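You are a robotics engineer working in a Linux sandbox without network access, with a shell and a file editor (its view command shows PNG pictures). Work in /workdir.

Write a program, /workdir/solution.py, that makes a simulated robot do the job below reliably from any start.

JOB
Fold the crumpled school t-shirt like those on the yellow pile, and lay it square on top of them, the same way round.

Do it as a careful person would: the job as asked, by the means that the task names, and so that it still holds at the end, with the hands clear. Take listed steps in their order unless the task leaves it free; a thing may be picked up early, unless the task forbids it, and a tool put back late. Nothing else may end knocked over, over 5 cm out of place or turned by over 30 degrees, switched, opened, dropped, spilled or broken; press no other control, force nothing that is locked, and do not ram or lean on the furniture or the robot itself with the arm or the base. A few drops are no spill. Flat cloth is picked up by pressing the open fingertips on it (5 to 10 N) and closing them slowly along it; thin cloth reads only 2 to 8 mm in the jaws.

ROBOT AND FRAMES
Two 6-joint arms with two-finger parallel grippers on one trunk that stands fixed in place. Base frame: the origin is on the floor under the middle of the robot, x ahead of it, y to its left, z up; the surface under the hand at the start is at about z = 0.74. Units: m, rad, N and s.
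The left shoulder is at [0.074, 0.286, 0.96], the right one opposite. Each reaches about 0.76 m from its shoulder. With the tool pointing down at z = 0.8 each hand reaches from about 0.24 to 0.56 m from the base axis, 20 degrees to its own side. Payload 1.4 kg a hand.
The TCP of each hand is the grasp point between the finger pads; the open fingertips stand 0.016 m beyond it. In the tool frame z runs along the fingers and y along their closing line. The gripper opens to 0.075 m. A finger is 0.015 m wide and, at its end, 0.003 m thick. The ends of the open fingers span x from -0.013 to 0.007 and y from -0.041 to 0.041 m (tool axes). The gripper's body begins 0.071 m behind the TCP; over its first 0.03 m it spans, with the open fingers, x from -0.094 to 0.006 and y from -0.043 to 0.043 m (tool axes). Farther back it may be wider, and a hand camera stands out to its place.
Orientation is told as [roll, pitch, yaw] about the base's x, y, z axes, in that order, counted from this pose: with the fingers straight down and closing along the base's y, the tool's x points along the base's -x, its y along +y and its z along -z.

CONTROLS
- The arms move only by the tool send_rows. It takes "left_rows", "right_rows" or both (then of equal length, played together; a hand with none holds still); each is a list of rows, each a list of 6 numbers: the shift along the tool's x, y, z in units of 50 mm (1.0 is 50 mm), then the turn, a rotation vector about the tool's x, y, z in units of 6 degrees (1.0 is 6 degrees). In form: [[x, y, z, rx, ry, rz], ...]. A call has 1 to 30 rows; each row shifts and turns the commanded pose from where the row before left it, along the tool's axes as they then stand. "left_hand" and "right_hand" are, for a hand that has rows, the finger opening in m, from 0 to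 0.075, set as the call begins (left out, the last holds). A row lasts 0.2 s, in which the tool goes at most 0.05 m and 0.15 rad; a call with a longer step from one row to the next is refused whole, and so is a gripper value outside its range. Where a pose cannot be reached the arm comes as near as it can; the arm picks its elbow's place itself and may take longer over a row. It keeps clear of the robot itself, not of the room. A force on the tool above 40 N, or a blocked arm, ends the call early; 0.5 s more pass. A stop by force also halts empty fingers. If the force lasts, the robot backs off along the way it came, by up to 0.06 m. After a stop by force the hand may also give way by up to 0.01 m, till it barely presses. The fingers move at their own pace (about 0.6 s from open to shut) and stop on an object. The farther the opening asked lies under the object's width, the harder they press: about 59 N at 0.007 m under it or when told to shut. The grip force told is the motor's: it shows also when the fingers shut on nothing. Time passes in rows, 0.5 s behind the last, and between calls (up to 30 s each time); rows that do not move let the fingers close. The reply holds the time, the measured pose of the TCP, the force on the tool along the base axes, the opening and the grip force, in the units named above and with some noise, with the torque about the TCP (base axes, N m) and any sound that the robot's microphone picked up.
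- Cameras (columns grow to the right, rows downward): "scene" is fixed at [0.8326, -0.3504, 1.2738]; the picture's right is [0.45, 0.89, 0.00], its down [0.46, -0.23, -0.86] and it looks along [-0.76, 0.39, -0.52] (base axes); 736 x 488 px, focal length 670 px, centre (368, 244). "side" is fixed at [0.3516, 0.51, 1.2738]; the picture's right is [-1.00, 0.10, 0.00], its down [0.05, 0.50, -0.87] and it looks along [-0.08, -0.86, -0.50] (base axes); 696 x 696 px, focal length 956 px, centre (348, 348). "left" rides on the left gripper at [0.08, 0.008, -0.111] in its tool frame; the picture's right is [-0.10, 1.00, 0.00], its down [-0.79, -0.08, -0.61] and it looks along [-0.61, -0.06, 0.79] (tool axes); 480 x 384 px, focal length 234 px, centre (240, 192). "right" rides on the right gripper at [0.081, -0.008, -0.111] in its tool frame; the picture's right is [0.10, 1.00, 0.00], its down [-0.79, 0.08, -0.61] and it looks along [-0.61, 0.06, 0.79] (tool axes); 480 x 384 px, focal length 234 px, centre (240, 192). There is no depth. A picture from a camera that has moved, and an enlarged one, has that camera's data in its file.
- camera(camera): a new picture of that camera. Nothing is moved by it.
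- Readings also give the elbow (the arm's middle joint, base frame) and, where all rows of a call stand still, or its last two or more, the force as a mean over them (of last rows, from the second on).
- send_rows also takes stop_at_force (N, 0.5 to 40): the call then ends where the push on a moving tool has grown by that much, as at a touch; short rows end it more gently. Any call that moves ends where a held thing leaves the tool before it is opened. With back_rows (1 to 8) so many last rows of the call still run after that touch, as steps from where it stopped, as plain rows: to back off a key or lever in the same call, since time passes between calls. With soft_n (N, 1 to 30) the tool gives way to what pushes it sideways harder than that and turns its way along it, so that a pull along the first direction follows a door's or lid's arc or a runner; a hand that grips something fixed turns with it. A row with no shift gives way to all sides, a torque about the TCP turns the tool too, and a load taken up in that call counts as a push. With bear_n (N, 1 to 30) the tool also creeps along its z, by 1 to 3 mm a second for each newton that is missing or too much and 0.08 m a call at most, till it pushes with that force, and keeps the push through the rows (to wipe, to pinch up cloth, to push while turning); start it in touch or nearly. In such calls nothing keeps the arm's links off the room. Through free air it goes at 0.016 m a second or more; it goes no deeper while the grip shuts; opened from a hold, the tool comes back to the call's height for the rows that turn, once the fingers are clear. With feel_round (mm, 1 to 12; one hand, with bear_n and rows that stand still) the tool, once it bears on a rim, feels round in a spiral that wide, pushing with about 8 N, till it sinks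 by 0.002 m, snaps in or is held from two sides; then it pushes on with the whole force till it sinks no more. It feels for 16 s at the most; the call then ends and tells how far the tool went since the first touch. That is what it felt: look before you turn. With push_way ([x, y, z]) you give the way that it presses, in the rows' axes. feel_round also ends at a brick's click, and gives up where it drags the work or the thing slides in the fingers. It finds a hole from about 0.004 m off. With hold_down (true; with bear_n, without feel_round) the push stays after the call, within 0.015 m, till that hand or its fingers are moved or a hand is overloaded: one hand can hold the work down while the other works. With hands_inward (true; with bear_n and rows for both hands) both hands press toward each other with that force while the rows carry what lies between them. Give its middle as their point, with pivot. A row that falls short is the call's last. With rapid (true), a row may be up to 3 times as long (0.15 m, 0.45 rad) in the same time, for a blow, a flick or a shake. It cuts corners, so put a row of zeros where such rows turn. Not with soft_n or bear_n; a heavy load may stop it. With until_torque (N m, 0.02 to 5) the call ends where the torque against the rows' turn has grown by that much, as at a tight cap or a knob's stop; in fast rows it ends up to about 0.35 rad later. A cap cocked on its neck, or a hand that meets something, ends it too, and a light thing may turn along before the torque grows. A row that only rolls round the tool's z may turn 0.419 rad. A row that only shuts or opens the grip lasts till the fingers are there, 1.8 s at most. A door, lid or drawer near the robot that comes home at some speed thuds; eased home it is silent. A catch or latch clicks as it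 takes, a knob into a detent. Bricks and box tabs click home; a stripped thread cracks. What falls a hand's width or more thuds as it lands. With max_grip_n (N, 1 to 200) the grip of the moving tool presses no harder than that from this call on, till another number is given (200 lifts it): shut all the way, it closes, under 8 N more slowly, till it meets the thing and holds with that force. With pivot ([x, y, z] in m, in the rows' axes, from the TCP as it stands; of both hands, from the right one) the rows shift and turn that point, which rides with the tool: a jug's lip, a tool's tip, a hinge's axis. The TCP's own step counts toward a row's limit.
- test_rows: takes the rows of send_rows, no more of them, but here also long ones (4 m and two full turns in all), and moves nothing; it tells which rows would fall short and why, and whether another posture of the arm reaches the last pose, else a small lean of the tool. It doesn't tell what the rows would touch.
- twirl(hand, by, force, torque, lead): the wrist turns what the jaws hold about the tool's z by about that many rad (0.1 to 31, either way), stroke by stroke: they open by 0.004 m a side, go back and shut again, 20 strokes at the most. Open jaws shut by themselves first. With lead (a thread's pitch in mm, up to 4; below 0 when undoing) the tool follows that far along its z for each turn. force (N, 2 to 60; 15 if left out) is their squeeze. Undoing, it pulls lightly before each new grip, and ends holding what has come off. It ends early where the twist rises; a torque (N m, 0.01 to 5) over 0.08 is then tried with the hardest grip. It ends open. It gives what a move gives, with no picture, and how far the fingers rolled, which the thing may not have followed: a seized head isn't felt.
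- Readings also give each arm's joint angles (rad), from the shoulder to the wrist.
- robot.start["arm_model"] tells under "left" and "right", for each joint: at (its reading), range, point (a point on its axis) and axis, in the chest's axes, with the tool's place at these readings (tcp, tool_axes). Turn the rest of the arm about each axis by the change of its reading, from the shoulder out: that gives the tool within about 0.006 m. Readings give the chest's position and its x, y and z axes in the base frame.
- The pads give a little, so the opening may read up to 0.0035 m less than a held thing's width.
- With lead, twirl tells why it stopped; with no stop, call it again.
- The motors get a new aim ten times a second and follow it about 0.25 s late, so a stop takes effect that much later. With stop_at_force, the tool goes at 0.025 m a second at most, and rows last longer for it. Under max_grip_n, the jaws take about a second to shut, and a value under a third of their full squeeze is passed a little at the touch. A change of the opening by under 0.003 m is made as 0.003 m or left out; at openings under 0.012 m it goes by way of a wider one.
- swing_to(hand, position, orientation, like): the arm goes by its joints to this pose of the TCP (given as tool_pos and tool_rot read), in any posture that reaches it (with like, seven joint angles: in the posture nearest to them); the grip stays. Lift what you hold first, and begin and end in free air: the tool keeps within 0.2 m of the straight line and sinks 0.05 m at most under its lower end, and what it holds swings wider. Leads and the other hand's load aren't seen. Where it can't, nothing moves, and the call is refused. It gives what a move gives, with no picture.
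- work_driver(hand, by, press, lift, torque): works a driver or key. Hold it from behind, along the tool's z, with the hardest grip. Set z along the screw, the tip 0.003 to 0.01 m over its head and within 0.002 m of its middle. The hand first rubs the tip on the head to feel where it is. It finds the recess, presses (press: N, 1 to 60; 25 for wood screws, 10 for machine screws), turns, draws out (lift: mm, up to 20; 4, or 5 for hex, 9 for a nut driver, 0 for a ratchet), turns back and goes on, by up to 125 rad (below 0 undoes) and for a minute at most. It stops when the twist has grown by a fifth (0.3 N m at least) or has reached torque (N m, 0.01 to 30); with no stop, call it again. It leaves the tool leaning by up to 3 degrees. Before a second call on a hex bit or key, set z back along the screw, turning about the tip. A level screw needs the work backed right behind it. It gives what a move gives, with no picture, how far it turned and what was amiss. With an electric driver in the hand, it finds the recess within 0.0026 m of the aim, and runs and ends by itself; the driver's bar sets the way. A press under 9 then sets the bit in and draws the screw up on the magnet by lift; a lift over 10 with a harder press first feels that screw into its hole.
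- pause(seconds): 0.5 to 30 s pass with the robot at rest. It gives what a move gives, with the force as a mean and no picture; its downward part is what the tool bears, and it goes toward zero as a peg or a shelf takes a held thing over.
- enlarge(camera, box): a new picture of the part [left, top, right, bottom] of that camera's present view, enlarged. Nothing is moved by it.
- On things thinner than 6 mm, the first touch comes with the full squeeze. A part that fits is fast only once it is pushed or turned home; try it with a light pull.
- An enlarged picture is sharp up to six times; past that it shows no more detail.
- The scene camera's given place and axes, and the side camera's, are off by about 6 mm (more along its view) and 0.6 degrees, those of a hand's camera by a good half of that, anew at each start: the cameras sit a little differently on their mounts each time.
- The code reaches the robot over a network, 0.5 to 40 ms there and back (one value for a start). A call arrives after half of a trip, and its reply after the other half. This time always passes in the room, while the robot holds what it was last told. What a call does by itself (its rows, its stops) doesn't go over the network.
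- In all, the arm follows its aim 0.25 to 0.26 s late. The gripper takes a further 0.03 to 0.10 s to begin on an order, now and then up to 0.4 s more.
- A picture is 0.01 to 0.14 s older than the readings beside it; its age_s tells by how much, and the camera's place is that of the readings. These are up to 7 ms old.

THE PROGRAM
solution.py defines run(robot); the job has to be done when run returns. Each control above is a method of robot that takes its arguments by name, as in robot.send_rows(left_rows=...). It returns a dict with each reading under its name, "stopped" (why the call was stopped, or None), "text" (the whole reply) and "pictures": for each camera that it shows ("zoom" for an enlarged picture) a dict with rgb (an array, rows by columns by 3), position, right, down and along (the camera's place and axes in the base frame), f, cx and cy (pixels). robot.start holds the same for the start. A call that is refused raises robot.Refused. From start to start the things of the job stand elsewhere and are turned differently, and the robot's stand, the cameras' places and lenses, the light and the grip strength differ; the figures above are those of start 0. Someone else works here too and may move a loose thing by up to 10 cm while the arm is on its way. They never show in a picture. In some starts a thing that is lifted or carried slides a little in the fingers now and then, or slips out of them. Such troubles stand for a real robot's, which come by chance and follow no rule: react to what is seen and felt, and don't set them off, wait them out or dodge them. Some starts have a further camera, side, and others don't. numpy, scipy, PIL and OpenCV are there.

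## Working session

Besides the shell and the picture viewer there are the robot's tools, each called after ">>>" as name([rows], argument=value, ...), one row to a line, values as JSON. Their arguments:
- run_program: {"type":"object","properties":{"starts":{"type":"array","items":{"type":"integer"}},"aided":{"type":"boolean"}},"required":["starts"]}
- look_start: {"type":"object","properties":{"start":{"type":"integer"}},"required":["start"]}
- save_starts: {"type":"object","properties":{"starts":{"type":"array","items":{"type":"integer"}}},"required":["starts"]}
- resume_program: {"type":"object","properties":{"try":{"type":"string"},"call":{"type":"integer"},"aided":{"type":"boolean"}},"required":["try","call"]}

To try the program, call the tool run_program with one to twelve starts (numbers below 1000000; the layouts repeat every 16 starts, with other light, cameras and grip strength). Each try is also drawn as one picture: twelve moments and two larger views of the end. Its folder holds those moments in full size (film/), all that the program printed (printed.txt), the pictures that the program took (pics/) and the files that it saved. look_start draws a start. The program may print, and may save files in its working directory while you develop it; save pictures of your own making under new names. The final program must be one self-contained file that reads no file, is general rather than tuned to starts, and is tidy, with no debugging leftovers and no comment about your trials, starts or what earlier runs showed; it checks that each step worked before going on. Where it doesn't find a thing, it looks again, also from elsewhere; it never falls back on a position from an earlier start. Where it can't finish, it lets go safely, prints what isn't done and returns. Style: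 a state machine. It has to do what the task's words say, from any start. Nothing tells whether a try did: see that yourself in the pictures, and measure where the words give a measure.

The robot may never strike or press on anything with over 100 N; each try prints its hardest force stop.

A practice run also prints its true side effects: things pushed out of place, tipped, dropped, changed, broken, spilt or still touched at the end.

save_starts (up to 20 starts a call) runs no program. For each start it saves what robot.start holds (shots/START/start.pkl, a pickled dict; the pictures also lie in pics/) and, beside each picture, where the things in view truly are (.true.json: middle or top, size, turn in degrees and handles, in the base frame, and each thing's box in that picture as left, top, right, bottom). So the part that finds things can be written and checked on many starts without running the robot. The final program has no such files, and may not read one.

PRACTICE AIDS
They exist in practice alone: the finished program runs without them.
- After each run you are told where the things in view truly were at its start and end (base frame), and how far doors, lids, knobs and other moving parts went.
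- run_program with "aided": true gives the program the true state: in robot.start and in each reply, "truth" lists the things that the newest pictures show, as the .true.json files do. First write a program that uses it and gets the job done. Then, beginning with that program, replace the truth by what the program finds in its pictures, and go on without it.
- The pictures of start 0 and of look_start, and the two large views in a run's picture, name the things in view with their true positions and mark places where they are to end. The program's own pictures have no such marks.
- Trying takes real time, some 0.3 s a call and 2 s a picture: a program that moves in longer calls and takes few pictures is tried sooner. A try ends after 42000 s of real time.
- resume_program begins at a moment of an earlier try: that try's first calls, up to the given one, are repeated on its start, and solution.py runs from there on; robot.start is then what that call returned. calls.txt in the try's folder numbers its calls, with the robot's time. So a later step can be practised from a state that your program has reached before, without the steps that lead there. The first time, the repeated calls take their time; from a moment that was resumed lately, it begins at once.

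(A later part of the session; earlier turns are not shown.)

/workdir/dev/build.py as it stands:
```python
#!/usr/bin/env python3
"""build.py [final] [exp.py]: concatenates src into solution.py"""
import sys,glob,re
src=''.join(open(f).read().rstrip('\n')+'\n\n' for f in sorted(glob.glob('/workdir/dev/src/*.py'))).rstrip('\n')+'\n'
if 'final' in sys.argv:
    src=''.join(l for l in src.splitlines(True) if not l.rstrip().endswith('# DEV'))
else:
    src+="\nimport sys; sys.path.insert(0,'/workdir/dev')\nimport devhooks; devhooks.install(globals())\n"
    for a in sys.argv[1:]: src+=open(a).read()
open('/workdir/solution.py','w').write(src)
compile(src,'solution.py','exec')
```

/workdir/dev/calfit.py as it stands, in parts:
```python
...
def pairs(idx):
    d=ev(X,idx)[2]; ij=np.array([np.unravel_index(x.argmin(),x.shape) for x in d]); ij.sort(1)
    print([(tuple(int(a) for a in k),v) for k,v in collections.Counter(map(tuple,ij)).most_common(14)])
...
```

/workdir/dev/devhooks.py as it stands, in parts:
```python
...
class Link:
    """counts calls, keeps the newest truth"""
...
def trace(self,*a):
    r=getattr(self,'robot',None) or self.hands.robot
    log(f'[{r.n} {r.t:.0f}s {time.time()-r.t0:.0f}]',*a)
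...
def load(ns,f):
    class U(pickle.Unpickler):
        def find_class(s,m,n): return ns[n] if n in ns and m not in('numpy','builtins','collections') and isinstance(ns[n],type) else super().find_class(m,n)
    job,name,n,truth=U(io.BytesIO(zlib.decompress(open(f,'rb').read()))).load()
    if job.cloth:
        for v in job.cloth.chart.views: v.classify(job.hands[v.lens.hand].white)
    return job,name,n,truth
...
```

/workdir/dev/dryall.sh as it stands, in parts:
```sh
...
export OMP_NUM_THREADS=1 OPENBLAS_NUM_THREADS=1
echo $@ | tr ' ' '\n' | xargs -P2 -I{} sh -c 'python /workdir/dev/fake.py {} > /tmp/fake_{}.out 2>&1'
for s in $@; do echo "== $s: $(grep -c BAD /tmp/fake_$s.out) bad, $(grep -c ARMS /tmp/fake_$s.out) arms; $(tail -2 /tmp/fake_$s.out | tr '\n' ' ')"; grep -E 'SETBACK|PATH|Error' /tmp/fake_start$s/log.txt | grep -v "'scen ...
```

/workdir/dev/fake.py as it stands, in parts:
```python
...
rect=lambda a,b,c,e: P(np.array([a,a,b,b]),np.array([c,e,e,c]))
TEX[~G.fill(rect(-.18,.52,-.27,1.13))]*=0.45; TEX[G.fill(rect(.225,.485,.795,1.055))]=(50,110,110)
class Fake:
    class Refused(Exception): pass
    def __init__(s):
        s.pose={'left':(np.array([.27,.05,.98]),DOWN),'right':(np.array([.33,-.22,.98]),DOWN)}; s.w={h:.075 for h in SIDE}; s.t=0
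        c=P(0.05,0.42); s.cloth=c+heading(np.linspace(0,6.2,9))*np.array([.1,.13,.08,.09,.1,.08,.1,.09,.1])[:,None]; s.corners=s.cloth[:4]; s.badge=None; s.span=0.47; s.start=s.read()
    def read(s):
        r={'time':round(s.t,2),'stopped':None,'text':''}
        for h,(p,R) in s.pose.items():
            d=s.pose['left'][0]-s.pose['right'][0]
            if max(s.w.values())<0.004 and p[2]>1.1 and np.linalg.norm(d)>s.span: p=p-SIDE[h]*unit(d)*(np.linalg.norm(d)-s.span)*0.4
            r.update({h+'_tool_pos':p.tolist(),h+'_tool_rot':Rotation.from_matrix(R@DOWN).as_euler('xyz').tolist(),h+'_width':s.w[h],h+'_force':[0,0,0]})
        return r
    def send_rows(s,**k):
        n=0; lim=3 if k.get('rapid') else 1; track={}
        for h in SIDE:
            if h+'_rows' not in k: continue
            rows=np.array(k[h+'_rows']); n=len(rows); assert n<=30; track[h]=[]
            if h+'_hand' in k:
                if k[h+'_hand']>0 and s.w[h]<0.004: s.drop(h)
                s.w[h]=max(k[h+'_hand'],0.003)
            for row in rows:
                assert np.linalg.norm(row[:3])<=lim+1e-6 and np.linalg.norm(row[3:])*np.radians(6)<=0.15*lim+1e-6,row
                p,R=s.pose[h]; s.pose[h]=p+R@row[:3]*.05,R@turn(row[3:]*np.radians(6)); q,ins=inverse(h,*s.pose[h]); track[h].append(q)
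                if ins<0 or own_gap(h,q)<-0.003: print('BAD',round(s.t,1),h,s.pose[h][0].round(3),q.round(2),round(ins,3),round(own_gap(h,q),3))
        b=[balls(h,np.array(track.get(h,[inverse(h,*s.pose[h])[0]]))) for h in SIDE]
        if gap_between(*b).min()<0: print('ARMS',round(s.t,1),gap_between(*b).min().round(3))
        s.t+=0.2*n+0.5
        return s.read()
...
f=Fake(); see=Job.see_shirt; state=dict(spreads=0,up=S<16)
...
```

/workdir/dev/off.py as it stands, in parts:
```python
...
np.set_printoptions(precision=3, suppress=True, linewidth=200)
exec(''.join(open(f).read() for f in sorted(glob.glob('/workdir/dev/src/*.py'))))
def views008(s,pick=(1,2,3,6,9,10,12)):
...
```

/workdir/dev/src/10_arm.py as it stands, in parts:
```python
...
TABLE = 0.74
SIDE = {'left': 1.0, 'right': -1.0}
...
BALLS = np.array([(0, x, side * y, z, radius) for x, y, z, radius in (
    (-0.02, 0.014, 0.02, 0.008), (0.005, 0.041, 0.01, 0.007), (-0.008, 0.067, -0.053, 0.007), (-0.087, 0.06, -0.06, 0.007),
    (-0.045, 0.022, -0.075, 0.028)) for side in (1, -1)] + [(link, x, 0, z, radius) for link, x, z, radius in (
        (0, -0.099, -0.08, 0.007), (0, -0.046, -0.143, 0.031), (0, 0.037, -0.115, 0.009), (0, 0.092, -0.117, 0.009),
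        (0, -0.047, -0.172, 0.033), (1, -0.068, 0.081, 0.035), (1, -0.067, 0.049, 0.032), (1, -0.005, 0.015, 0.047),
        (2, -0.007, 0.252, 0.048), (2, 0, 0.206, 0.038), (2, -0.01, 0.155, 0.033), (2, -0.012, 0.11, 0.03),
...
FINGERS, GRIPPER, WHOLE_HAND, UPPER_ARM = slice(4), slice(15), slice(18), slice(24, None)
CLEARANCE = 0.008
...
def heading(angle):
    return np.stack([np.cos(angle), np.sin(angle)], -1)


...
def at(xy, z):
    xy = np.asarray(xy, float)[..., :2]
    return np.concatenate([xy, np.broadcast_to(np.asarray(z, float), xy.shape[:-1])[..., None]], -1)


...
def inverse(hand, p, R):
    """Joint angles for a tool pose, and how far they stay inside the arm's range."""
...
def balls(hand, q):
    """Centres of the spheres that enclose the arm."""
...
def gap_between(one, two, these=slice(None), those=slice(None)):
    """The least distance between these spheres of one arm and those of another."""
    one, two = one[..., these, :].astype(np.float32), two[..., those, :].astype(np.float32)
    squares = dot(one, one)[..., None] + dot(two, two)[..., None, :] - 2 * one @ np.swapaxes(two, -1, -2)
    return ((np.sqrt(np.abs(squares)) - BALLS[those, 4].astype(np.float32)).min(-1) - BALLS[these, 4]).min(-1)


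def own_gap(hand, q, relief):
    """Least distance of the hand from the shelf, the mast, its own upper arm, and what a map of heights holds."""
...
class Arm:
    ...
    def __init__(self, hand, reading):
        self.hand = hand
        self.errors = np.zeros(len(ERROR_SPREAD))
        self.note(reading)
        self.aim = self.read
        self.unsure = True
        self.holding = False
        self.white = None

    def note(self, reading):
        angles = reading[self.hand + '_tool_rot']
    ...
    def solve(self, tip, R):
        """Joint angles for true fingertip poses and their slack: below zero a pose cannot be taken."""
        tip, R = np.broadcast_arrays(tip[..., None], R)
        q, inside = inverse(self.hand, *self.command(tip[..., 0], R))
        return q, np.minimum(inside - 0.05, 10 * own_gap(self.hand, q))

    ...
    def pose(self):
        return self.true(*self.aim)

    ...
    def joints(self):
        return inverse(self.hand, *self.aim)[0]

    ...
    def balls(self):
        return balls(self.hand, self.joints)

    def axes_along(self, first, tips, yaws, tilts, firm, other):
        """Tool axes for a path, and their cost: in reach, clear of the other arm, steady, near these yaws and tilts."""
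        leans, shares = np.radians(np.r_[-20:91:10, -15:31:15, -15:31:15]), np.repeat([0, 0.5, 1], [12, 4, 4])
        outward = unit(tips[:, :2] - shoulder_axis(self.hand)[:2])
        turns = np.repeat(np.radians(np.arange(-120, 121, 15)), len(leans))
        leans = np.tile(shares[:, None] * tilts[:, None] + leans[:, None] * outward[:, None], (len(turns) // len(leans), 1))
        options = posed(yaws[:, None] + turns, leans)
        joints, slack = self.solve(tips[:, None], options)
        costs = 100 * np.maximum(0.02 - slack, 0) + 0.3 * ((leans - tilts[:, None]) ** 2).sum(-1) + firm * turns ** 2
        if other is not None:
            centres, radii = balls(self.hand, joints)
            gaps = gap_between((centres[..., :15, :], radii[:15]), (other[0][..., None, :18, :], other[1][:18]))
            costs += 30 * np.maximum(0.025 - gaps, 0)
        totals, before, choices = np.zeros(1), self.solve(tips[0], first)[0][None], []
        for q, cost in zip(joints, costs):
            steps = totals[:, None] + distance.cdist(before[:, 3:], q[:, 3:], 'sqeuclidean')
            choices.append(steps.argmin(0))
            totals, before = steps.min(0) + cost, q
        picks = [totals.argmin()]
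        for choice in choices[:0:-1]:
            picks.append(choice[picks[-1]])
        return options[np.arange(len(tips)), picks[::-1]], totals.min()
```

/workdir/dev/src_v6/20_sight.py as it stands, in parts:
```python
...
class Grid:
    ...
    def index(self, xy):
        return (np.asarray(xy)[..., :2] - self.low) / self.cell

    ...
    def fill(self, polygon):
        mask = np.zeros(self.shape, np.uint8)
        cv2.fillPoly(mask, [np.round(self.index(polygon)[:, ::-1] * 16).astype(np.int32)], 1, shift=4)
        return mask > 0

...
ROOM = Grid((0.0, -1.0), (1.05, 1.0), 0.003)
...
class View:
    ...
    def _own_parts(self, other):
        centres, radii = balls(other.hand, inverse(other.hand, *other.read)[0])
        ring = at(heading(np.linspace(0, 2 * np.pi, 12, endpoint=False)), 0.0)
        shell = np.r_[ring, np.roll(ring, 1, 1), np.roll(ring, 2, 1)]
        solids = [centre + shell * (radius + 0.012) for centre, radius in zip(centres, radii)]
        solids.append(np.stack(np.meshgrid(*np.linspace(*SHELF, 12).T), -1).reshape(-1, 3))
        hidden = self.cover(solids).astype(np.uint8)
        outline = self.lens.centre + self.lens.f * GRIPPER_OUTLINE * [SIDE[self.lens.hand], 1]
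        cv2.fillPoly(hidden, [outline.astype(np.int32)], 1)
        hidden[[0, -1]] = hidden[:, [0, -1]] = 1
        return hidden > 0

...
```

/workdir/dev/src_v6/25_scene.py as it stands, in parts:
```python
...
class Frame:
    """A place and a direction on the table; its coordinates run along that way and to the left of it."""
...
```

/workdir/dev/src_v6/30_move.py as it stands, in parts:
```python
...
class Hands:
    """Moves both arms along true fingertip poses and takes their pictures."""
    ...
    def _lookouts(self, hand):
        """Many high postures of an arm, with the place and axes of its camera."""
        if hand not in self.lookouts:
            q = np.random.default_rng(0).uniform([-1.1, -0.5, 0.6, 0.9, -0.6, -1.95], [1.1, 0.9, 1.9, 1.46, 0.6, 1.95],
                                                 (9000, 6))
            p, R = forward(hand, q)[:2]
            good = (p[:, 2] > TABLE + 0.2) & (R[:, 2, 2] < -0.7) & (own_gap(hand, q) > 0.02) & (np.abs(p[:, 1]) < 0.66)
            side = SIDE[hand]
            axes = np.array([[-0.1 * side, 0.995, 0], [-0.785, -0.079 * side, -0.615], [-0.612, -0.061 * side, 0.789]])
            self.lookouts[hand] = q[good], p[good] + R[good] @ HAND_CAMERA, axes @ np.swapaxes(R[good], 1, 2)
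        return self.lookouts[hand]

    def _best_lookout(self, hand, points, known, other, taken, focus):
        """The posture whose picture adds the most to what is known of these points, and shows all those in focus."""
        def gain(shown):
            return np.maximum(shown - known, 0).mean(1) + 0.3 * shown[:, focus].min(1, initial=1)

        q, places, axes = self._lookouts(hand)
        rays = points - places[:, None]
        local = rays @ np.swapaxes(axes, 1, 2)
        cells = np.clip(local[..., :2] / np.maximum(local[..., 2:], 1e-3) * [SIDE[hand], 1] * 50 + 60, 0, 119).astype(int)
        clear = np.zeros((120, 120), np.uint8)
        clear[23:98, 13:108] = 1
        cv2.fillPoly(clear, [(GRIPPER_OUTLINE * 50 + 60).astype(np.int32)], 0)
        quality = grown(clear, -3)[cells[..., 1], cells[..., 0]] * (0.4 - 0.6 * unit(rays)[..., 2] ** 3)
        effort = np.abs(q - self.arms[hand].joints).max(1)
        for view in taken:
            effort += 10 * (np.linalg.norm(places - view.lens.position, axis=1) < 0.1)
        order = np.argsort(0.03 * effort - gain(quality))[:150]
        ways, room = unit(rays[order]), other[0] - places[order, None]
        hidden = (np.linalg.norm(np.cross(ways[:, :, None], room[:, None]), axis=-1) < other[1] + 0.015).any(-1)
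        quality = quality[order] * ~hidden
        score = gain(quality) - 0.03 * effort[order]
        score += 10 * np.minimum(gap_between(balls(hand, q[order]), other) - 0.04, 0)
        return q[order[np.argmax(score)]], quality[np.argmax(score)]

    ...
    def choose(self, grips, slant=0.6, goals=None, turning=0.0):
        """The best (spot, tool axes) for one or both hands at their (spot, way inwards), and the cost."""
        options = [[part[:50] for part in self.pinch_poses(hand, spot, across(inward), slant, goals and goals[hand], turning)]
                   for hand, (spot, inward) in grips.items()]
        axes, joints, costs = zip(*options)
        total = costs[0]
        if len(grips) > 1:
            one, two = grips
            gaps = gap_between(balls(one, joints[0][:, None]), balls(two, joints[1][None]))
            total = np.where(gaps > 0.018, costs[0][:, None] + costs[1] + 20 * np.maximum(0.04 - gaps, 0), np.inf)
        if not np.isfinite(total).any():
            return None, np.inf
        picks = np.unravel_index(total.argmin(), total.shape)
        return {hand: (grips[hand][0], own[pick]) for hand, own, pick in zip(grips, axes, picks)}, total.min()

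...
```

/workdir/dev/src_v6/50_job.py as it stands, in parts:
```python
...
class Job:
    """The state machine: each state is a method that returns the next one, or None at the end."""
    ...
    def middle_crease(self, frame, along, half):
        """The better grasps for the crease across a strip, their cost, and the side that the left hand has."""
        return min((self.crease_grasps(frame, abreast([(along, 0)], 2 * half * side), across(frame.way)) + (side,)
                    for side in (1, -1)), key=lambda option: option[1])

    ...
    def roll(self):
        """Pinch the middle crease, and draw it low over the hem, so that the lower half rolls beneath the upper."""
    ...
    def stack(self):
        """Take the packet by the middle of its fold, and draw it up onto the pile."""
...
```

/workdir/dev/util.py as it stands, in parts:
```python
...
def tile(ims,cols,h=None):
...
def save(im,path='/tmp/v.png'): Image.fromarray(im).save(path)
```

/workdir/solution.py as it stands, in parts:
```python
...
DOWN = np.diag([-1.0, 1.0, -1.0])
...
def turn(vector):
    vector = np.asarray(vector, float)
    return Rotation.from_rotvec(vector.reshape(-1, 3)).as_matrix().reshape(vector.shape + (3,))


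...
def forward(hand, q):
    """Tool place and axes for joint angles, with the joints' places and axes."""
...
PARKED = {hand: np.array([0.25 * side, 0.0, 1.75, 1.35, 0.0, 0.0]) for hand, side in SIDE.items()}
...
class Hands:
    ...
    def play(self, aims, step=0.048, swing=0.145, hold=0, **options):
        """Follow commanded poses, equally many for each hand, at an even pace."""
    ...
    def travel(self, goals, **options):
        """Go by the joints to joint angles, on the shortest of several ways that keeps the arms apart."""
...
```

```bash
cd /workdir; git -C /workdir status >/dev/null 2>&1; cp -r dev/src /tmp/src_new; cat dev/big.py; python - <<'EOF'
import sys; sys.path.insert(0,'/workdir/dev')
from util import *
import glob
from PIL import Image
ims=[np.array(Image.open(glob.glob(f'/workdir/runs/026_start{s}/s*_end_scene.jpg')[0])) for s in (0,2,7,8,15) if glob.glob(f'/workdir/runs/026_start{s}/s*_end_scene.jpg')]
save(tile(ims,3,360))
EOF
```

```text
"""big.py COLS H reach files... : sharp maps of kept states"""
exec(open('/workdir/dev/off.py').read())
def bigmap(f,reach=0.3,cell=0.001,z=0.746,best=False):
    V,g,t=loadmap(f); ch=Map(V,g); b=ch.blobs()
    c=np.array(t['own_corners'])[:,:2].mean(0) if t else g.xy[b[0]].mean(0)
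    b=min(b,key=lambda m:np.linalg.norm(g.xy[m].mean(0)-c)); p=g.xy[b]; c=(p.min(0)+p.max(0))/2
    G=around(c,reach,cell); M=Map(V,G,z)
    im=np.ascontiguousarray(np.clip((M.colour*0.98)**1.3*255,0,255).astype('u1'))
    if t:
        for p,col in zip(t['own_corners']+[t['neck']],[(255,0,0),(255,90,0),(0,0,255),(0,160,255),(0,0,0)]): cv2.circle(im,tuple(int(v) for v in G.index(p)[::-1]),4,col,-1)
    im=np.ascontiguousarray(im[::-1,::-1]); cv2.putText(im,f.split('runs/')[-1][:-4]+(f" {t['lies_open']} {t['top_z']}" if t else ''),(3,16),0,0.55,(255,0,255),1); return im
if __name__=='__main__':
    save(tile([bigmap(f,float(sys.argv[3])) for f in sys.argv[4:]],int(sys.argv[1]),int(sys.argv[2])))
```

View /tmp/v.png

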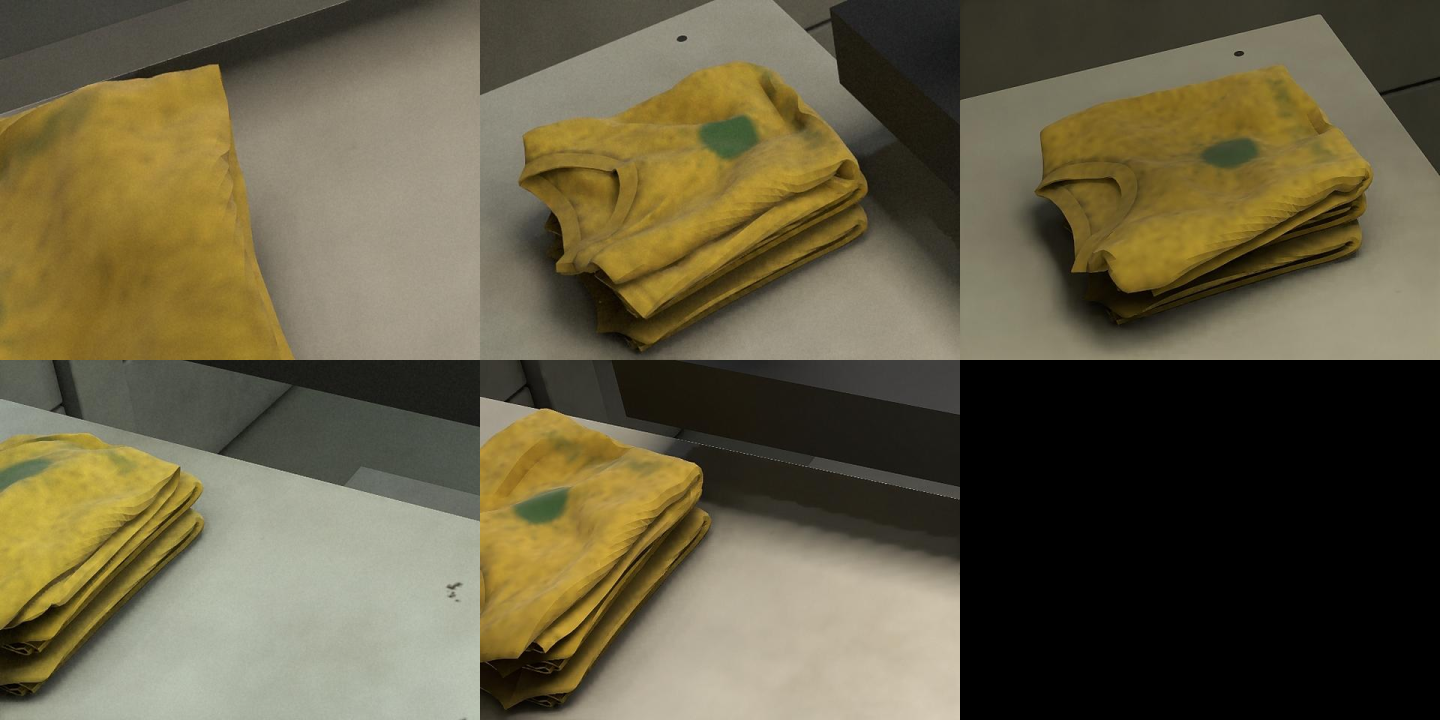

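```bash
cd /workdir; cat > dev/ed.py <<'EOF'
def sub(name,*pairs):
    p=[f for f in __import__('glob').glob('/workdir/dev/src/*.py') if name in f.split('/')[-1]][0] if '/' not in name else name
    s=open(p).read()
    for a,b in zip(pairs[::2],pairs[1::2]):
        if isinstance(a,tuple):
            i=s.index(a[0]); j=s.index(a[1],i) if a[1] else len(s); s=s[:i]+b+s[j:]
        else:
            assert s.count(a)==1,(s.count(a),a); s=s.replace(a,b)
    open(p,'w').write(s)
EOF
python - <<'EOF'
import sys; sys.path.insert(0,'/workdir/dev')
from ed import sub
sub('10_arm',
"""        self.white = None
""","""        self.white = None
        self.relief = np.full(ROOM.shape, TABLE)
""",
"10 * own_gap(self.hand, q))","10 * own_gap(self.hand, q, self.relief))",
("            centres, radii = balls(self.hand, joints)","        totals, before"),
"""            near = slack > -0.05
            gaps = gap_between(balls(self.hand, joints[near]), np.broadcast_to(other, (len(tips),) + other.shape[-2:])[near.nonzero()[0]])
            costs[near] += 10 * np.maximum(0.025 - gaps, 0) + 300 * np.maximum(CLEARANCE - gaps, 0)
""")
sub('20_sight',
("        centres, radii = balls(other.hand","        solids.append(np.stack(np.mesh"),
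"""        ring = at(heading(np.linspace(0, 2 * np.pi, 12, endpoint=False)), 0.0)
        shell = np.r_[ring, np.roll(ring, 1, 1), np.roll(ring, 2, 1)] * (BALLS[:, 4, None, None] + 0.016)
        spheres = balls(other.hand, inverse(other.hand, *other.read)[0])[:, None] + shell
        solids = [spheres[GRIPPER].reshape(-1, 3), *spheres[GRIPPER.stop:]]
""")
sub('30_move',
"(own_gap(hand, q) > 0.02) & (np.abs(p[:, 1]) < 0.66)","(np.abs(p[:, 1]) < 0.66)\n            good &= own_gap(hand, q, self.arms[hand].relief) > 0.02",
"other[0] - places[order, None]","other - places[order, None]",
"< other[1] + 0.015)","< BALLS[:, 4] + 0.025)",
"total = np.where(gaps > 0.018, costs[0][:, None] + costs[1] + 20 * np.maximum(0.04 - gaps, 0), np.inf)",
"total = np.where(gaps > CLEARANCE, costs[0][:, None] + costs[1] + 40 * np.maximum(0.03 - gaps, 0), np.inf)")
sub('/workdir/dev/fake.py',"if ins<0 or own_gap(h,q)<-0.003: print('BAD',round(s.t,1),h,s.pose[h][0].round(3),q.round(2),round(ins,3),round(own_gap(h,q),3))",
"og=own_gap(h,q,REL)\n                if ins<0 or og<-0.005: print('BAD',round(s.t,1),h,s.pose[h][0].round(3),q.round(2),round(ins,3),round(og,3))",
"class Fake:","REL=TABLE+0.09*ROOM.fill(rect(.215,.495,.785,1.065))+0.04*ROOM.fill(rect(-.11,.11,-.09,.09))\nclass Fake:",
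"if gap_between(*b).min()<0:","if gap_between(*b).min()<0.004:")
EOF
cat > dev/rollmap.py <<'EOF'
__name__='x'
exec(open('/workdir/dev/off.py').read())
class R: start={h+k:v for h in SIDE for k,v in (('_tool_pos',[0.3,0.3*SIDE[h],0.98]),('_tool_rot',[0,0,0]),('_width',0.075))}
H=Hands(R); J=Job.__new__(Job); J.hands=H
for ang in (0,30,50,65,80):
    print('angle',ang,' (rows x, cols y from +0.3 to -0.3) crease centre; cost/gap mm')
    for x in (0.35,0.42,0.5,0.57):
        row=''
        for y in np.arange(0.3,-0.31,-0.1):
            g,c,side=J.middle_crease(Frame((x,y),heading(np.radians(ang))),0,0.076)
            if g is None: row+='     -     '; continue
            gap=gap_between(*(balls(h,H[h].solve(at(g[h][0],TABLE),g[h][1])[0]) for h in SIDE)); row+=f' {c:5.1f}/{gap*1000:3.0f} '
        print(x,'\t',row)
EOF
python dev/rollmap.py
```

```text
angle 0  (rows x, cols y from +0.3 to -0.3) crease centre; cost/gap mm
0.35 	    0.6/ 33    0.5/ 28    0.6/ 29    0.6/ 30    0.6/ 29    0.5/ 28    0.6/ 33 
0.42 	    1.1/ 41    0.5/ 32    0.5/ 29    0.7/ 30    0.5/ 29    0.5/ 32    1.1/ 41 
0.5 	      -        1.0/ 45    0.6/ 32    0.7/ 37    0.6/ 32    1.0/ 45      -     
0.57 	      -        5.5/ 37    1.7/ 78    1.0/ 33    1.7/ 78    5.5/ 37      -     
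angle 30  (rows x, cols y from +0.3 to -0.3) crease centre; cost/gap mm
0.35 	    2.2/ 47    0.6/ 29    0.6/ 35    0.5/ 32    0.5/ 29    0.4/ 36    0.4/ 39 
0.42 	   11.0/ 29    2.0/ 38    0.6/ 28    0.5/ 32    0.4/ 31    0.4/ 28    0.6/ 30 
0.5 	      -       10.9/ 29    5.2/ 32    1.7/ 30    0.7/ 30    0.6/ 33    1.0/ 41 
0.57 	      -          -       18.6/ 37    5.8/ 29    2.8/ 23    1.2/ 34      -     
angle 50  (rows x, cols y from +0.3 to -0.3) crease centre; cost/gap mm
0.35 	   18.8/ 34    5.2/ 32    0.5/ 29    0.5/ 29    0.4/ 32    0.3/ 32    1.6/ 35 
0.42 	      -       10.9/ 30    2.2/ 38    0.6/ 33    0.4/ 29    0.3/ 32    0.6/ 30 
0.5 	      -          -        5.8/ 29    1.6/ 22    1.3/ 25    1.0/ 31    1.0/ 31 
0.57 	      -          -       18.7/ 30    3.5/ 12    2.0/ 24    1.9/ 16      -     
angle 65  (rows x, cols y from +0.3 to -0.3) crease centre; cost/gap mm
0.35 	      -        7.2/  9    1.1/ 13    1.2/ 12    1.0/ 14    1.3/ 33    4.9/ 40 
0.42 	      -        7.4/ 22    0.7/ 28    0.8/ 29    0.6/ 30    0.5/ 33    1.0/ 41 
0.5 	      -       11.5/ 17    2.4/ 31    1.7/ 23    1.3/ 25    1.2/ 25    5.6/ 25 
0.57 	      -          -       16.8/  8    3.7/ 13    2.0/ 19    2.0/ 10      -     
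angle 80  (rows x, cols y from +0.3 to -0.3) crease centre; cost/gap mm
0.35 	      -       10.8/ 17    1.2/ 13    1.2/ 13    1.0/ 10   10.0/ 32   10.6/ 29 
0.42 	      -        2.3/ 20    0.7/ 29    0.8/ 37    0.8/ 12    0.8/ 29    5.3/ 41 
0.5 	      -        5.8/ 22    1.3/ 32    2.0/ 19    1.6/ 19    1.3/ 24      -     
0.57 	      -       11.9/ 12    7.7/ 13    4.9/  9    2.3/ 12    3.1/ 14      -     
```

```bash
cd /workdir; python - <<'EOF'
import sys; sys.path.insert(0,'/workdir/dev')
from ed import sub
sub('30_move',("    def travel(self","    def stand_aside"),
'''    def travel(self, goals, **options):
        """Go by the joints to joint angles, on the shortest of several ways that keeps the arms clear."""
        now = {hand: arm.joints for hand, arm in self.arms.items()}
        last = {**now, **goals}
        free = [hand for hand in SIDE if not self.arms[hand].holding]
        parked = {**now, **{hand: PARKED[hand] for hand in free}}

        def aside(posture, swing, lift):
            return {hand: q + np.array([swing * SIDE[hand], -lift, 0, lift / 2, 0, 0]) * (hand in free)
                    for hand, q in posture.items()}

        def legs(one, two):
            return [[two]] + [[{**one, hand: two[hand]}, two] for hand in SIDE]

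        plans = legs(now, last) + [out + back for out in legs(now, parked) for back in legs(parked, last)]
        for detour in ((0.15, 0), (0.4, 0), (0, 0.25), (0.3, 0.25)):
            leave, come = aside(now, *detour), aside(last, *detour)
            plans += [[leave, last], [come, last], [leave, come, last]]
        cost, aims = min((self._passage([now] + plan) for plan in plans), key=cheapest)
        if cost > 9:  # DEV
            self.trace('travel cost', round(cost, 1))  # DEV
        self.play({hand: aim for hand, aim in aims.items() if hand in goals or np.ptp(aim[0], axis=0).max() > 0.01},
                  step=0.07, swing=0.26, rapid=True, **options)

    def _passage(self, postures):
        """The cost of going through postures of both arms without sinking low, and the commanded poses on the way."""
        shares, aims, ways, faults = np.linspace(0, 1, 17)[:, None], {}, {}, 0
        for hand, arm in self.arms.items():
            q = np.concatenate([one[hand] + shares * (two[hand] - one[hand]) for one, two in zip(postures, postures[1:])])
            places, axes = forward(hand, q)[:2]
            places[:, 2] = np.maximum(places[:, 2], min(places[0, 2], places[-1, 2], TABLE + 0.18))
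            aims[hand], (ways[hand], inside) = (places[1:], axes[1:]), inverse(hand, places, axes)
            faults += shortfall(np.minimum(own_gap(hand, ways[hand], arm.relief), inside / 10), 0.002)
        gaps = gap_between(*(balls(hand, ways[hand]) for hand in SIDE))
        length = np.abs(np.diff(np.hstack(list(ways.values())), axis=0)).max(1).sum()
        return length + 1500 * (faults + shortfall(gaps, CLEARANCE)) + 100 * shortfall(gaps, 0.025), aims

''',
'''def yaw_and_lean(R):''','''def shortfall(gaps, wanted):
    """By how much the gaps on a way fall below what is wanted, and below those at its ends."""
    return max(min(wanted, gaps[0], gaps[-1]) - gaps.min(), 0)


def yaw_and_lean(R):''')
EOF
cat > dev/replay.py <<'EOF'
"""replay.py state.z ... : runs one state kinematically, printing bad rows"""
import sys,os; A=[os.path.abspath(a) for a in sys.argv[1:]]; sys.path.insert(0,'/workdir/dev'); os.makedirs('/tmp/rp',exist_ok=True); os.chdir('/tmp/rp')
ns={'__name__':'solution'}; exec(compile(open('/workdir/solution.py').read(),'solution.py','exec'),ns); globals().update({k:v for k,v in ns.items() if k!='__name__'})
import devhooks,time,traceback
class Stop(Exception): pass
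class Kin:
    class Refused(Exception): pass
    def __init__(s,job): s.job=job; s.pose={h:job.hands[h].aim for h in SIDE}; s.w={h:job.hands[h].width for h in SIDE}; s.start={}; s.t=0
    def send_rows(s,**k):
        track={h:[inverse(h,*s.pose[h])] for h in SIDE}
        for h in SIDE:
            if h+'_hand' in k: s.w[h]=max(k[h+'_hand'],0.003)
            if h+'_rows' in k: track[h]=[]
            for row in np.array(k.get(h+'_rows',[])):
                p,R=s.pose[h]; s.pose[h]=p+R@row[:3]*.05,R@turn(row[3:]*np.radians(6)); track[h].append(inverse(h,*s.pose[h]))
        q={h:np.array([t[0] for t in track[h]]) for h in SIDE}
        print('  n',max(map(len,q.values())),'gap',gap_between(*(balls(h,q[h]) for h in SIDE)).min().round(3),*[f"{h[0]} in {min(t[1] for t in track[h]):.2f} own {own_gap(h,q[h],s.job.hands[h].relief).min():.3f} {s.pose[h][0].round(2)}" for h in SIDE if h+'_rows' in k])
        r={'time':0,'stopped':None}
        for h,(p,R) in s.pose.items(): r.update({h+'_tool_pos':p.tolist(),h+'_tool_rot':Rotation.from_matrix(R@DOWN).as_euler('xyz').tolist(),h+'_width':s.w[h],h+'_force':[0,0,0]})
        return r
    def camera(s,**k): raise Stop
Job.keep=lambda *a,**k:None; devhooks.log=lambda *a: print('   ',*a) if not str(a[0]).startswith('   ') else None
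for f in A:
    job,name,n,truth=devhooks.load(ns,f); print(f.split('runs/')[-1]); t=time.time()
    for h in SIDE:
        if not hasattr(job.hands[h],'relief'): job.hands[h].relief=np.full(ROOM.shape,TABLE)
    job.hands.robot=devhooks.Link(Kin(job)); state=getattr(job,name)
    try:
        for k in range(int(os.environ.get('N',2))): state=state(); print('  ->',state.__name__)
    except Stop: pass
    except Setback as e: print('  SETBACK',e)
    print('  cpu',round(time.time()-t,1))
EOF
python dev/build.py; grep -n -B1 "SETBACK" runs/026_start*/log.txt | grep SETB | cut -c1-150; grep -h "joint 4" runs/026_start{5,11}/log.txt | cut -c1-330
```

```text
runs/026_start1/log.txt:67:[73 123s 2425] SETBACK take_corners the fingers shut on nothing
runs/026_start1/log.txt:70:[74 124s 2456] SETBACK recover a move was stopped: stopped in row 1 (left hand): the force on the tool passed its limit at 
runs/026_start1/log.txt:211:[187 353s 6313] SETBACK first_side a move fell short
runs/026_start1/log.txt:289:[249 480s 8145] SETBACK take_hem the fingers shut on nothing
runs/026_start10/log.txt:79:[82 143s 2953] SETBACK take_hem a move fell short
runs/026_start10/log.txt:211:[192 360s 6432] SETBACK roll the fingers shut on nothing
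runs/026_start11/log.txt:89:[81 152s 3909] SETBACK spread a move fell short
runs/026_start11/log.txt:188:[148 290s 6098] SETBACK roll a move fell short
runs/026_start2/log.txt:151:[125 233s 4267] SETBACK roll a move fell short
runs/026_start2/log.txt:155:[127 235s 4327] SETBACK recover a move fell short
runs/026_start2/log.txt:161:[130 238s 4346] SETBACK recover a move was stopped: stopped in row 4 (right hand): the force on the tool passed its limit 
runs/026_start3/log.txt:162:[141 255s 4958] SETBACK take_corners the fingers shut on nothing
runs/026_start3/log.txt:222:[196 345s 6231] SETBACK take_corners the shirt is out of reach
runs/026_start5/log.txt:51:[61 93s 1749] SETBACK spread a move fell short
runs/026_start5/log.txt:57:[63 97s 1882] SETBACK trail a move fell short
runs/026_start5/log.txt:63:[65 102s 2030] SETBACK trail a move fell short
runs/026_start5/log.txt:69:[67 104s 2086] SETBACK trail a move fell short
runs/026_start6/log.txt:102:[100 174s 3763] SETBACK take_corners a move fell short
runs/026_start6/log.txt:252:[216 418s 7317] SETBACK roll a move was stopped: stopped in row 12 (right hand): the arm was blocked; the commanded pose i
runs/026_start6/log.txt:269:[233 436s 7370] SETBACK roll a move fell short
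runs/026_start6/log.txt:289:[253 465s 7443] SETBACK roll a move fell short
runs/026_start9/log.txt:168:[149 281s 5556] SETBACK roll a move fell short
runs/026_start9/log.txt:191:[176 313s 5647] SETBACK roll a move fell short
runs/026_start9/log.txt:214:[203 346s 5752] SETBACK roll a move fell short
   61 93.0s dt1.9 real72 l n14 tip[ 0.32  -0.135  0.916] lag[  69. -115. -297.] F[-1.0, 1.2, -2.9] w0.0044 | r n14 tip[ 0.582 -0.35   1.046] lag[ 288.   39. -176.] F[-0.7, 0.6, -6.1] w0.0041 [] [('right hand out of reach, approached as far as the arm can', 'row 4 (row 4: joint 4 at its end (1 is at the shoulder); short by 0.011 
   63 97.0s dt2.8 real90 r n28 tip[ 0.453 -0.116  1.274] lag[-126.  220.  349.] F[-3.1, 0.0, -8.2] w0.0037 [] [('right hand out of reach, approached as far as the arm can', 'row 8 (row 8: joint 4 at its end (1 is at the shoulder); short by 0.024 m and 0.052 rad)')]
   81 151.9s dt2.4 real58 l n23 tip[0.237 0.085 1.223] lag[-381.    0.  449.] F[-1.8, -8.9, -2.8] w0.0018 | r n23 tip[ 0.214 -0.089  1.242] lag[-410.  -14.  472.] F[1.0, 7.6, -5.0] w0.0034 [] [('right hand out of reach, approached as far as the arm can', 'row 6 (row 6: joint 4 at its end (1 is at the shoulder); short by 0.005 m 
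```

```bash
cd /workdir; export OMP_NUM_THREADS=1; last(){ ls runs/026_start$1/state_*_$2.z | awk -F'state_' -v n=$3 '{split($2,a,"_"); if (a[1]+0<=n) f=$0} END{print f}'; }; N=1 python dev/replay.py $(last 5 spread 61) $(last 5 trail 62) $(last 11 spread 81) $(last 1 first_side 187) $(last 10 take_hem 82) $(last 6 take_corners 100) $(last 11 roll 148) $(last 2 roll 125) $(last 6 roll 216) $(last 9 roll 149) 2>&1 | cut -c1-200
```

```text
026_start5/state_0060_spread.z
  n 14 gap 0.12 l in 0.22 own 0.069 [ 0.25 -0.01  1.23] r in 0.08 own 0.102 [ 0.29 -0.39  1.26]
  n 1 gap 0.181 l in 0.22 own 0.140 [0.25 0.01 1.23] r in 0.31 own 0.105 [ 0.29 -0.4   1.26]
  n 2 gap 0.187 l in 0.13 own 0.131 [0.24 0.03 1.23] r in 0.08 own 0.128 [ 0.3  -0.43  1.26]
  n 1 gap 0.208 l in 0.21 own 0.137 [0.24 0.04 1.23] r in 0.10 own 0.150 [ 0.3  -0.44  1.26]
  n 1 gap 0.223 l in 0.20 own 0.135 [0.24 0.06 1.23] r in 0.11 own 0.159 [ 0.3  -0.46  1.26]
  n 1 gap 0.24 l in 0.19 own 0.132 [0.23 0.08 1.23] r in 0.12 own 0.169 [ 0.31 -0.48  1.26]
    [6 0s 1] spread 0.535 [ 0.42  -0.205] [1. 0.]
  n 24 gap 0.141 l in 0.10 own 0.059 [0.62 0.07 0.78] r in 0.09 own 0.080 [ 0.62 -0.48  0.8 ]
  n 1 gap 0.346 l in 0.12 own 0.059 [0.62 0.07 0.78] r in 0.25 own 0.080 [ 0.62 -0.48  0.8 ]
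  n 3 gap 0.347 l in 0.09 own 0.104 [0.62 0.07 0.86] r in 0.08 own 0.126 [ 0.62 -0.48  0.88]
  n 10 gap 0.082 l in 0.10 own 0.162 [ 0.37 -0.03  1.18] r in 0.14 own 0.186 [ 0.42 -0.19  1.13]
  cpu 2.5
026_start5/state_0062_trail.z
  n 30 gap 0.001 r in 0.09 own 0.146 [ 0.55 -0.33  0.97]
  n 11 gap 0.091 l in 0.11 own 0.131 [0.33 0.01 1.2 ]
  cpu 0.6
026_start11/state_0078_spread.z
  n 20 gap 0.013 l in 0.10 own 0.036 [0.29 0.27 1.23] r in 0.08 own 0.069 [0.25 0.01 1.24]
  n 1 gap 0.142 l in 0.14 own 0.127 [0.29 0.28 1.23] r in 0.08 own 0.119 [ 0.24 -0.    1.24]
  n 1 gap 0.171 l in 0.15 own 0.135 [0.3  0.3  1.23] r in 0.07 own 0.117 [ 0.24 -0.02  1.24]
  n 3 gap 0.188 l in 0.07 own 0.133 [0.3  0.32 1.23] r in 0.09 own 0.119 [ 0.24 -0.04  1.24]
  n 1 gap 0.24 l in 0.17 own 0.152 [0.3  0.33 1.23] r in 0.07 own 0.127 [ 0.24 -0.06  1.24]
  n 3 gap 0.259 l in 0.11 own 0.154 [0.31 0.35 1.23] r in 0.07 own 0.131 [ 0.23 -0.07  1.24]
  n 2 gap 0.309 l in 0.14 own 0.165 [0.31 0.37 1.23] r in 0.16 own 0.138 [ 0.23 -0.09  1.24]
  n 2 gap 0.335 l in 0.15 own 0.172 [0.31 0.39 1.23] r in 0.20 own 0.141 [ 0.22 -0.11  1.24]
  n 2 gap 0.341 l in 0.16 own 0.180 [0.31 0.4  1.23] r in 0.16 own 0.145 [ 0.22 -0.13  1.24]
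    [9 0s 2] spread 0.526 [0.45  0.095] [ 0.985 -0.174]
  n 18 gap 0.315 l in 0.09 own 0.049 [0.68 0.32 0.78] r in 0.10 own 0.075 [ 0.6  -0.2   0.79]
  n 1 gap 0.339 l in 0.15 own 0.049 [0.68 0.32 0.78] r in 0.25 own 0.075 [ 0.6  -0.2   0.79]
  n 3 gap 0.339 l in 0.09 own 0.095 [0.68 0.32 0.86] r in 0.09 own 0.122 [ 0.6  -0.2   0.87]
  n 11 gap 0.096 l in 0.08 own 0.172 [0.37 0.17 1.22] r in 0.12 own 0.189 [ 0.37 -0.05  1.18]
  cpu 2.4
026_start1/state_0182_first_side.z
    [0 0s 3] first [(np.float64(13.3), 1, array([ 0.45, -0.25]), 110), (np.float64(15.9), 1, array([ 0.495, -0.22 ]), 120), (np.float64(6.0), 1, array([0.27, 0.05]), -20), (np.float64(9.3), 1, array([
    [0 0s 3]   grasps [('left', array([ 0.253, -0.108]), array([ 0.019, -0.087, -0.002])), ('right', array([ 0.603, -0.101]), array([0.019, 0.698, 0.013]))]
  n 16 gap -0.013 l in 0.05 own 0.062 [ 0.25 -0.11  0.83] r in 0.21 own 0.097 [ 0.6  -0.11  0.81]
  n 3 gap -0.007 l in 0.48 own 0.006 [ 0.25 -0.11  0.76] r in 0.62 own 0.032 [ 0.6  -0.11  0.75]
  n 2 gap 0.007 l in 0.59 own 0.006 [ 0.25 -0.11  0.76] r in 0.65 own 0.032 [ 0.6  -0.11  0.75]
  n 1 gap 0.007 l in 0.59 own 0.006 [ 0.25 -0.11  0.76] r in 0.65 own 0.032 [ 0.6  -0.11  0.75]
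  n 18 gap 0.012 l in 0.18 own 0.015 [ 0.19 -0.22  1.15] r in 0.27 own 0.045 [ 0.52 -0.33  1.12]
  n 16 gap 0.037 l in 0.33 own 0.013 [0.32 0.13 0.77] r in 0.14 own 0.008 [ 0.65 -0.    0.76]
  n 1 gap 0.131 l in 0.72 own 0.013 [0.32 0.13 0.77] r in 0.14 own 0.008 [ 0.65 -0.    0.76]
  n 6 gap 0.126 l in 0.66 own 0.018 [0.33 0.16 0.86] r in 0.11 own 0.013 [0.66 0.02 0.84]
  n 8 gap 0.1 l in 0.33 own 0.158 [0.4  0.07 1.15] r in 0.12 own 0.132 [ 0.45 -0.1   1.05]
  cpu 4.5
026_start10/state_0081_take_hem.z
    [0 0s 0] pair 1.81 1 span 0.23903850555588246
  n 11 gap 0.004 l in 0.18 own 0.076 [ 0.37 -0.27  0.82] r in 0.13 own 0.119 [ 0.6  -0.35  0.82]
  n 3 gap 0.016 l in 0.20 own 0.020 [ 0.37 -0.27  0.75] r in 0.17 own 0.054 [ 0.6  -0.35  0.76]
  n 2 gap 0.033 l in 0.21 own 0.020 [ 0.37 -0.27  0.75] r in 0.23 own 0.054 [ 0.6  -0.35  0.76]
  n 1 gap 0.033 l in 0.21 own 0.020 [ 0.37 -0.27  0.75] r in 0.23 own 0.054 [ 0.6  -0.35  0.76]
  -> lay_flat
  cpu 0.2
026_start6/state_0099_take_corners.z
  n 9 gap -0.008 l in 0.14 own 0.078 [ 0.38 -0.25  0.82] r in 0.38 own 0.088 [ 0.69 -0.28  0.83]
  n 3 gap 0.003 l in 0.16 own 0.019 [ 0.38 -0.25  0.75] r in 0.40 own 0.023 [ 0.69 -0.28  0.77]
  n 2 gap 0.017 l in 0.18 own 0.019 [ 0.38 -0.25  0.75] r in 0.42 own 0.023 [ 0.69 -0.28  0.77]
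  n 1 gap 0.017 l in 0.18 own 0.019 [ 0.38 -0.25  0.75] r in 0.42 own 0.023 [ 0.69 -0.28  0.77]
  -> spread
  cpu 0.3
026_start11/state_0143_roll.z
    [0 0s 0] roll 1.8 [('left', array([0.446, 0.088]), array([0.262, 0.   , 0.   ])), ('right', array([0.284, 0.088]), array([-0.,  0.,  0.]))]
    [0 0s 0] travel cost 10.8
  n 18 gap 0.004 l in 0.11 own 0.114 [0.44 0.09 0.83] r in 0.11 own 0.063 [0.28 0.09 0.83]
  n 3 gap 0.011 l in 0.51 own 0.049 [0.44 0.09 0.76] r in 0.57 own 0.004 [0.28 0.09 0.76]
  n 2 gap 0.016 l in 0.63 own 0.049 [0.44 0.09 0.76] r in 0.69 own 0.004 [0.28 0.09 0.76]
  n 1 gap 0.016 l in 0.63 own 0.049 [0.44 0.09 0.76] r in 0.69 own 0.004 [0.28 0.09 0.76]
  n 10 gap 0.009 l in 0.14 own 0.085 [0.45 0.04 0.88] r in 0.21 own 0.035 [0.27 0.04 0.88]
  n 11 gap -0.001 l in 0.28 own 0.013 [ 0.44 -0.1   0.77] r in 0.17 own 0.005 [ 0.28 -0.1   0.78]
  n 1 gap 0.023 l in 0.90 own 0.013 [ 0.44 -0.1   0.77] r in 0.40 own 0.006 [ 0.28 -0.1   0.78]
  n 16 gap -0.002 l in 0.09 own 0.019 [ 0.44 -0.13  0.87] r in 0.08 own 0.018 [ 0.27 -0.13  0.87]
  n 10 gap 0.056 l in 0.09 own 0.146 [ 0.44 -0.13  0.87] r in 0.08 own 0.028 [ 0.36 -0.36  1.12]
  cpu 1.4
026_start2/state_0119_roll.z
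    [0 0s 0] roll 1.0 [('left', array([0.435, 0.061]), array([ 0.166, -0.258, -0.043])), ('right', array([0.29 , 0.037]), array([0.166, 0.086, 0.014]))]
  n 25 gap -0.001 l in 0.09 own 0.065 [0.43 0.05 0.82] r in 0.12 own 0.054 [0.29 0.04 0.83]
  n 3 gap 0.002 l in 0.15 own 0.043 [0.43 0.05 0.76] r in 0.71 own 0.007 [0.29 0.04 0.76]
  n 2 gap 0.01 l in 0.20 own 0.043 [0.43 0.05 0.76] r in 0.83 own 0.007 [0.29 0.04 0.76]
  n 1 gap 0.01 l in 0.20 own 0.043 [0.43 0.05 0.76] r in 0.83 own 0.007 [0.29 0.04 0.76]
  n 13 gap 0.008 l in 0.11 own 0.058 [0.44 0.   0.88] r in 0.56 own 0.004 [ 0.29 -0.02  0.87]
  n 11 gap -0.004 l in 0.21 own 0.065 [ 0.46 -0.14  0.78] r in 0.08 own -0.001 [ 0.31 -0.16  0.77]
  n 1 gap 0.021 l in 0.21 own 0.065 [ 0.46 -0.14  0.78] r in 0.08 own 0.009 [ 0.31 -0.16  0.77]
  n 7 gap 0.022 l in 0.25 own 0.055 [ 0.46 -0.16  0.87] r in 0.09 own 0.011 [ 0.32 -0.18  0.86]
  n 9 gap 0.043 r in 0.16 own 0.067 [ 0.35 -0.4   1.08]
  cpu 1.4
026_start6/state_0215_roll.z
    [0 0s 0] roll 0.71 [('left', array([0.449, 0.052]), array([-0.183,  0.343, -0.064])), ('right', array([0.301, 0.08 ]), array([ 2.958,  0.172, -0.032]))]
  n 25 gap 0.005 l in 0.19 own 0.066 [0.44 0.06 0.82] r in 0.19 own 0.010 [0.29 0.1  0.83]
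  n 3 gap 0.026 l in 0.99 own 0.053 [0.44 0.06 0.76] r in 0.25 own 0.004 [0.29 0.1  0.77]
  n 2 gap 0.026 l in 1.11 own 0.053 [0.44 0.06 0.76] r in 0.25 own 0.004 [0.29 0.1  0.77]
  n 1 gap 0.026 l in 1.11 own 0.053 [0.44 0.06 0.76] r in 0.25 own 0.004 [0.29 0.1  0.77]
  n 12 gap 0.022 l in 0.31 own 0.066 [0.44 0.01 0.88] r in 0.17 own 0.009 [0.28 0.04 0.89]
  n 14 gap -0.008 l in 0.21 own 0.057 [ 0.41 -0.13  0.78] r in 0.09 own -0.002 [ 0.27 -0.09  0.78]
  n 1 gap 0.011 l in 0.34 own 0.057 [ 0.41 -0.13  0.78] r in 0.61 own 0.006 [ 0.27 -0.09  0.78]
  n 7 gap 0.017 l in 0.14 own 0.059 [ 0.41 -0.15  0.86] r in 0.31 own -0.005 [ 0.26 -0.12  0.87]
  n 11 gap 0.01 l in 0.14 own 0.122 [ 0.41 -0.15  0.86] r in 0.18 own 0.049 [ 0.38 -0.43  1.1 ]
  cpu 1.4
026_start9/state_0148_roll.z
    [0 0s 0] roll 0.75 [('left', array([0.473, 0.194]), array([ 0.192, -0.086, -0.017])), ('right', array([0.314, 0.163]), array([0.192, 0.257, 0.05 ]))]
  n 15 gap -0.003 l in 0.09 own 0.100 [0.47 0.19 0.83] r in 0.17 own 0.034 [0.3  0.17 0.83]
  n 3 gap 0.004 l in 0.35 own 0.047 [0.47 0.19 0.76] r in 0.21 own 0.003 [0.3  0.17 0.76]
  n 2 gap 0.017 l in 0.46 own 0.047 [0.47 0.19 0.76] r in 0.27 own 0.003 [0.3  0.17 0.76]
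  n 1 gap 0.017 l in 0.46 own 0.047 [0.47 0.19 0.76] r in 0.27 own 0.003 [0.3  0.17 0.76]
  n 12 gap 0.009 l in 0.15 own 0.056 [0.46 0.24 0.88] r in 0.58 own 0.006 [0.29 0.21 0.88]
  n 12 gap 0.017 l in 0.40 own 0.050 [0.44 0.38 0.78] r in 0.42 own -0.009 [0.26 0.34 0.78]
  n 1 gap 0.082 l in 0.62 own 0.050 [0.44 0.38 0.78] r in 0.60 own 0.007 [0.26 0.34 0.78]
  n 6 gap 0.033 l in 0.31 own 0.056 [0.43 0.41 0.87] r in 0.32 own 0.004 [0.26 0.37 0.87]
  n 12 gap 0.032 l in 0.31 own 0.124 [0.43 0.41 0.87] r in 0.28 own 0.053 [ 0.26 -0.1   1.07]
  cpu 1.4
```

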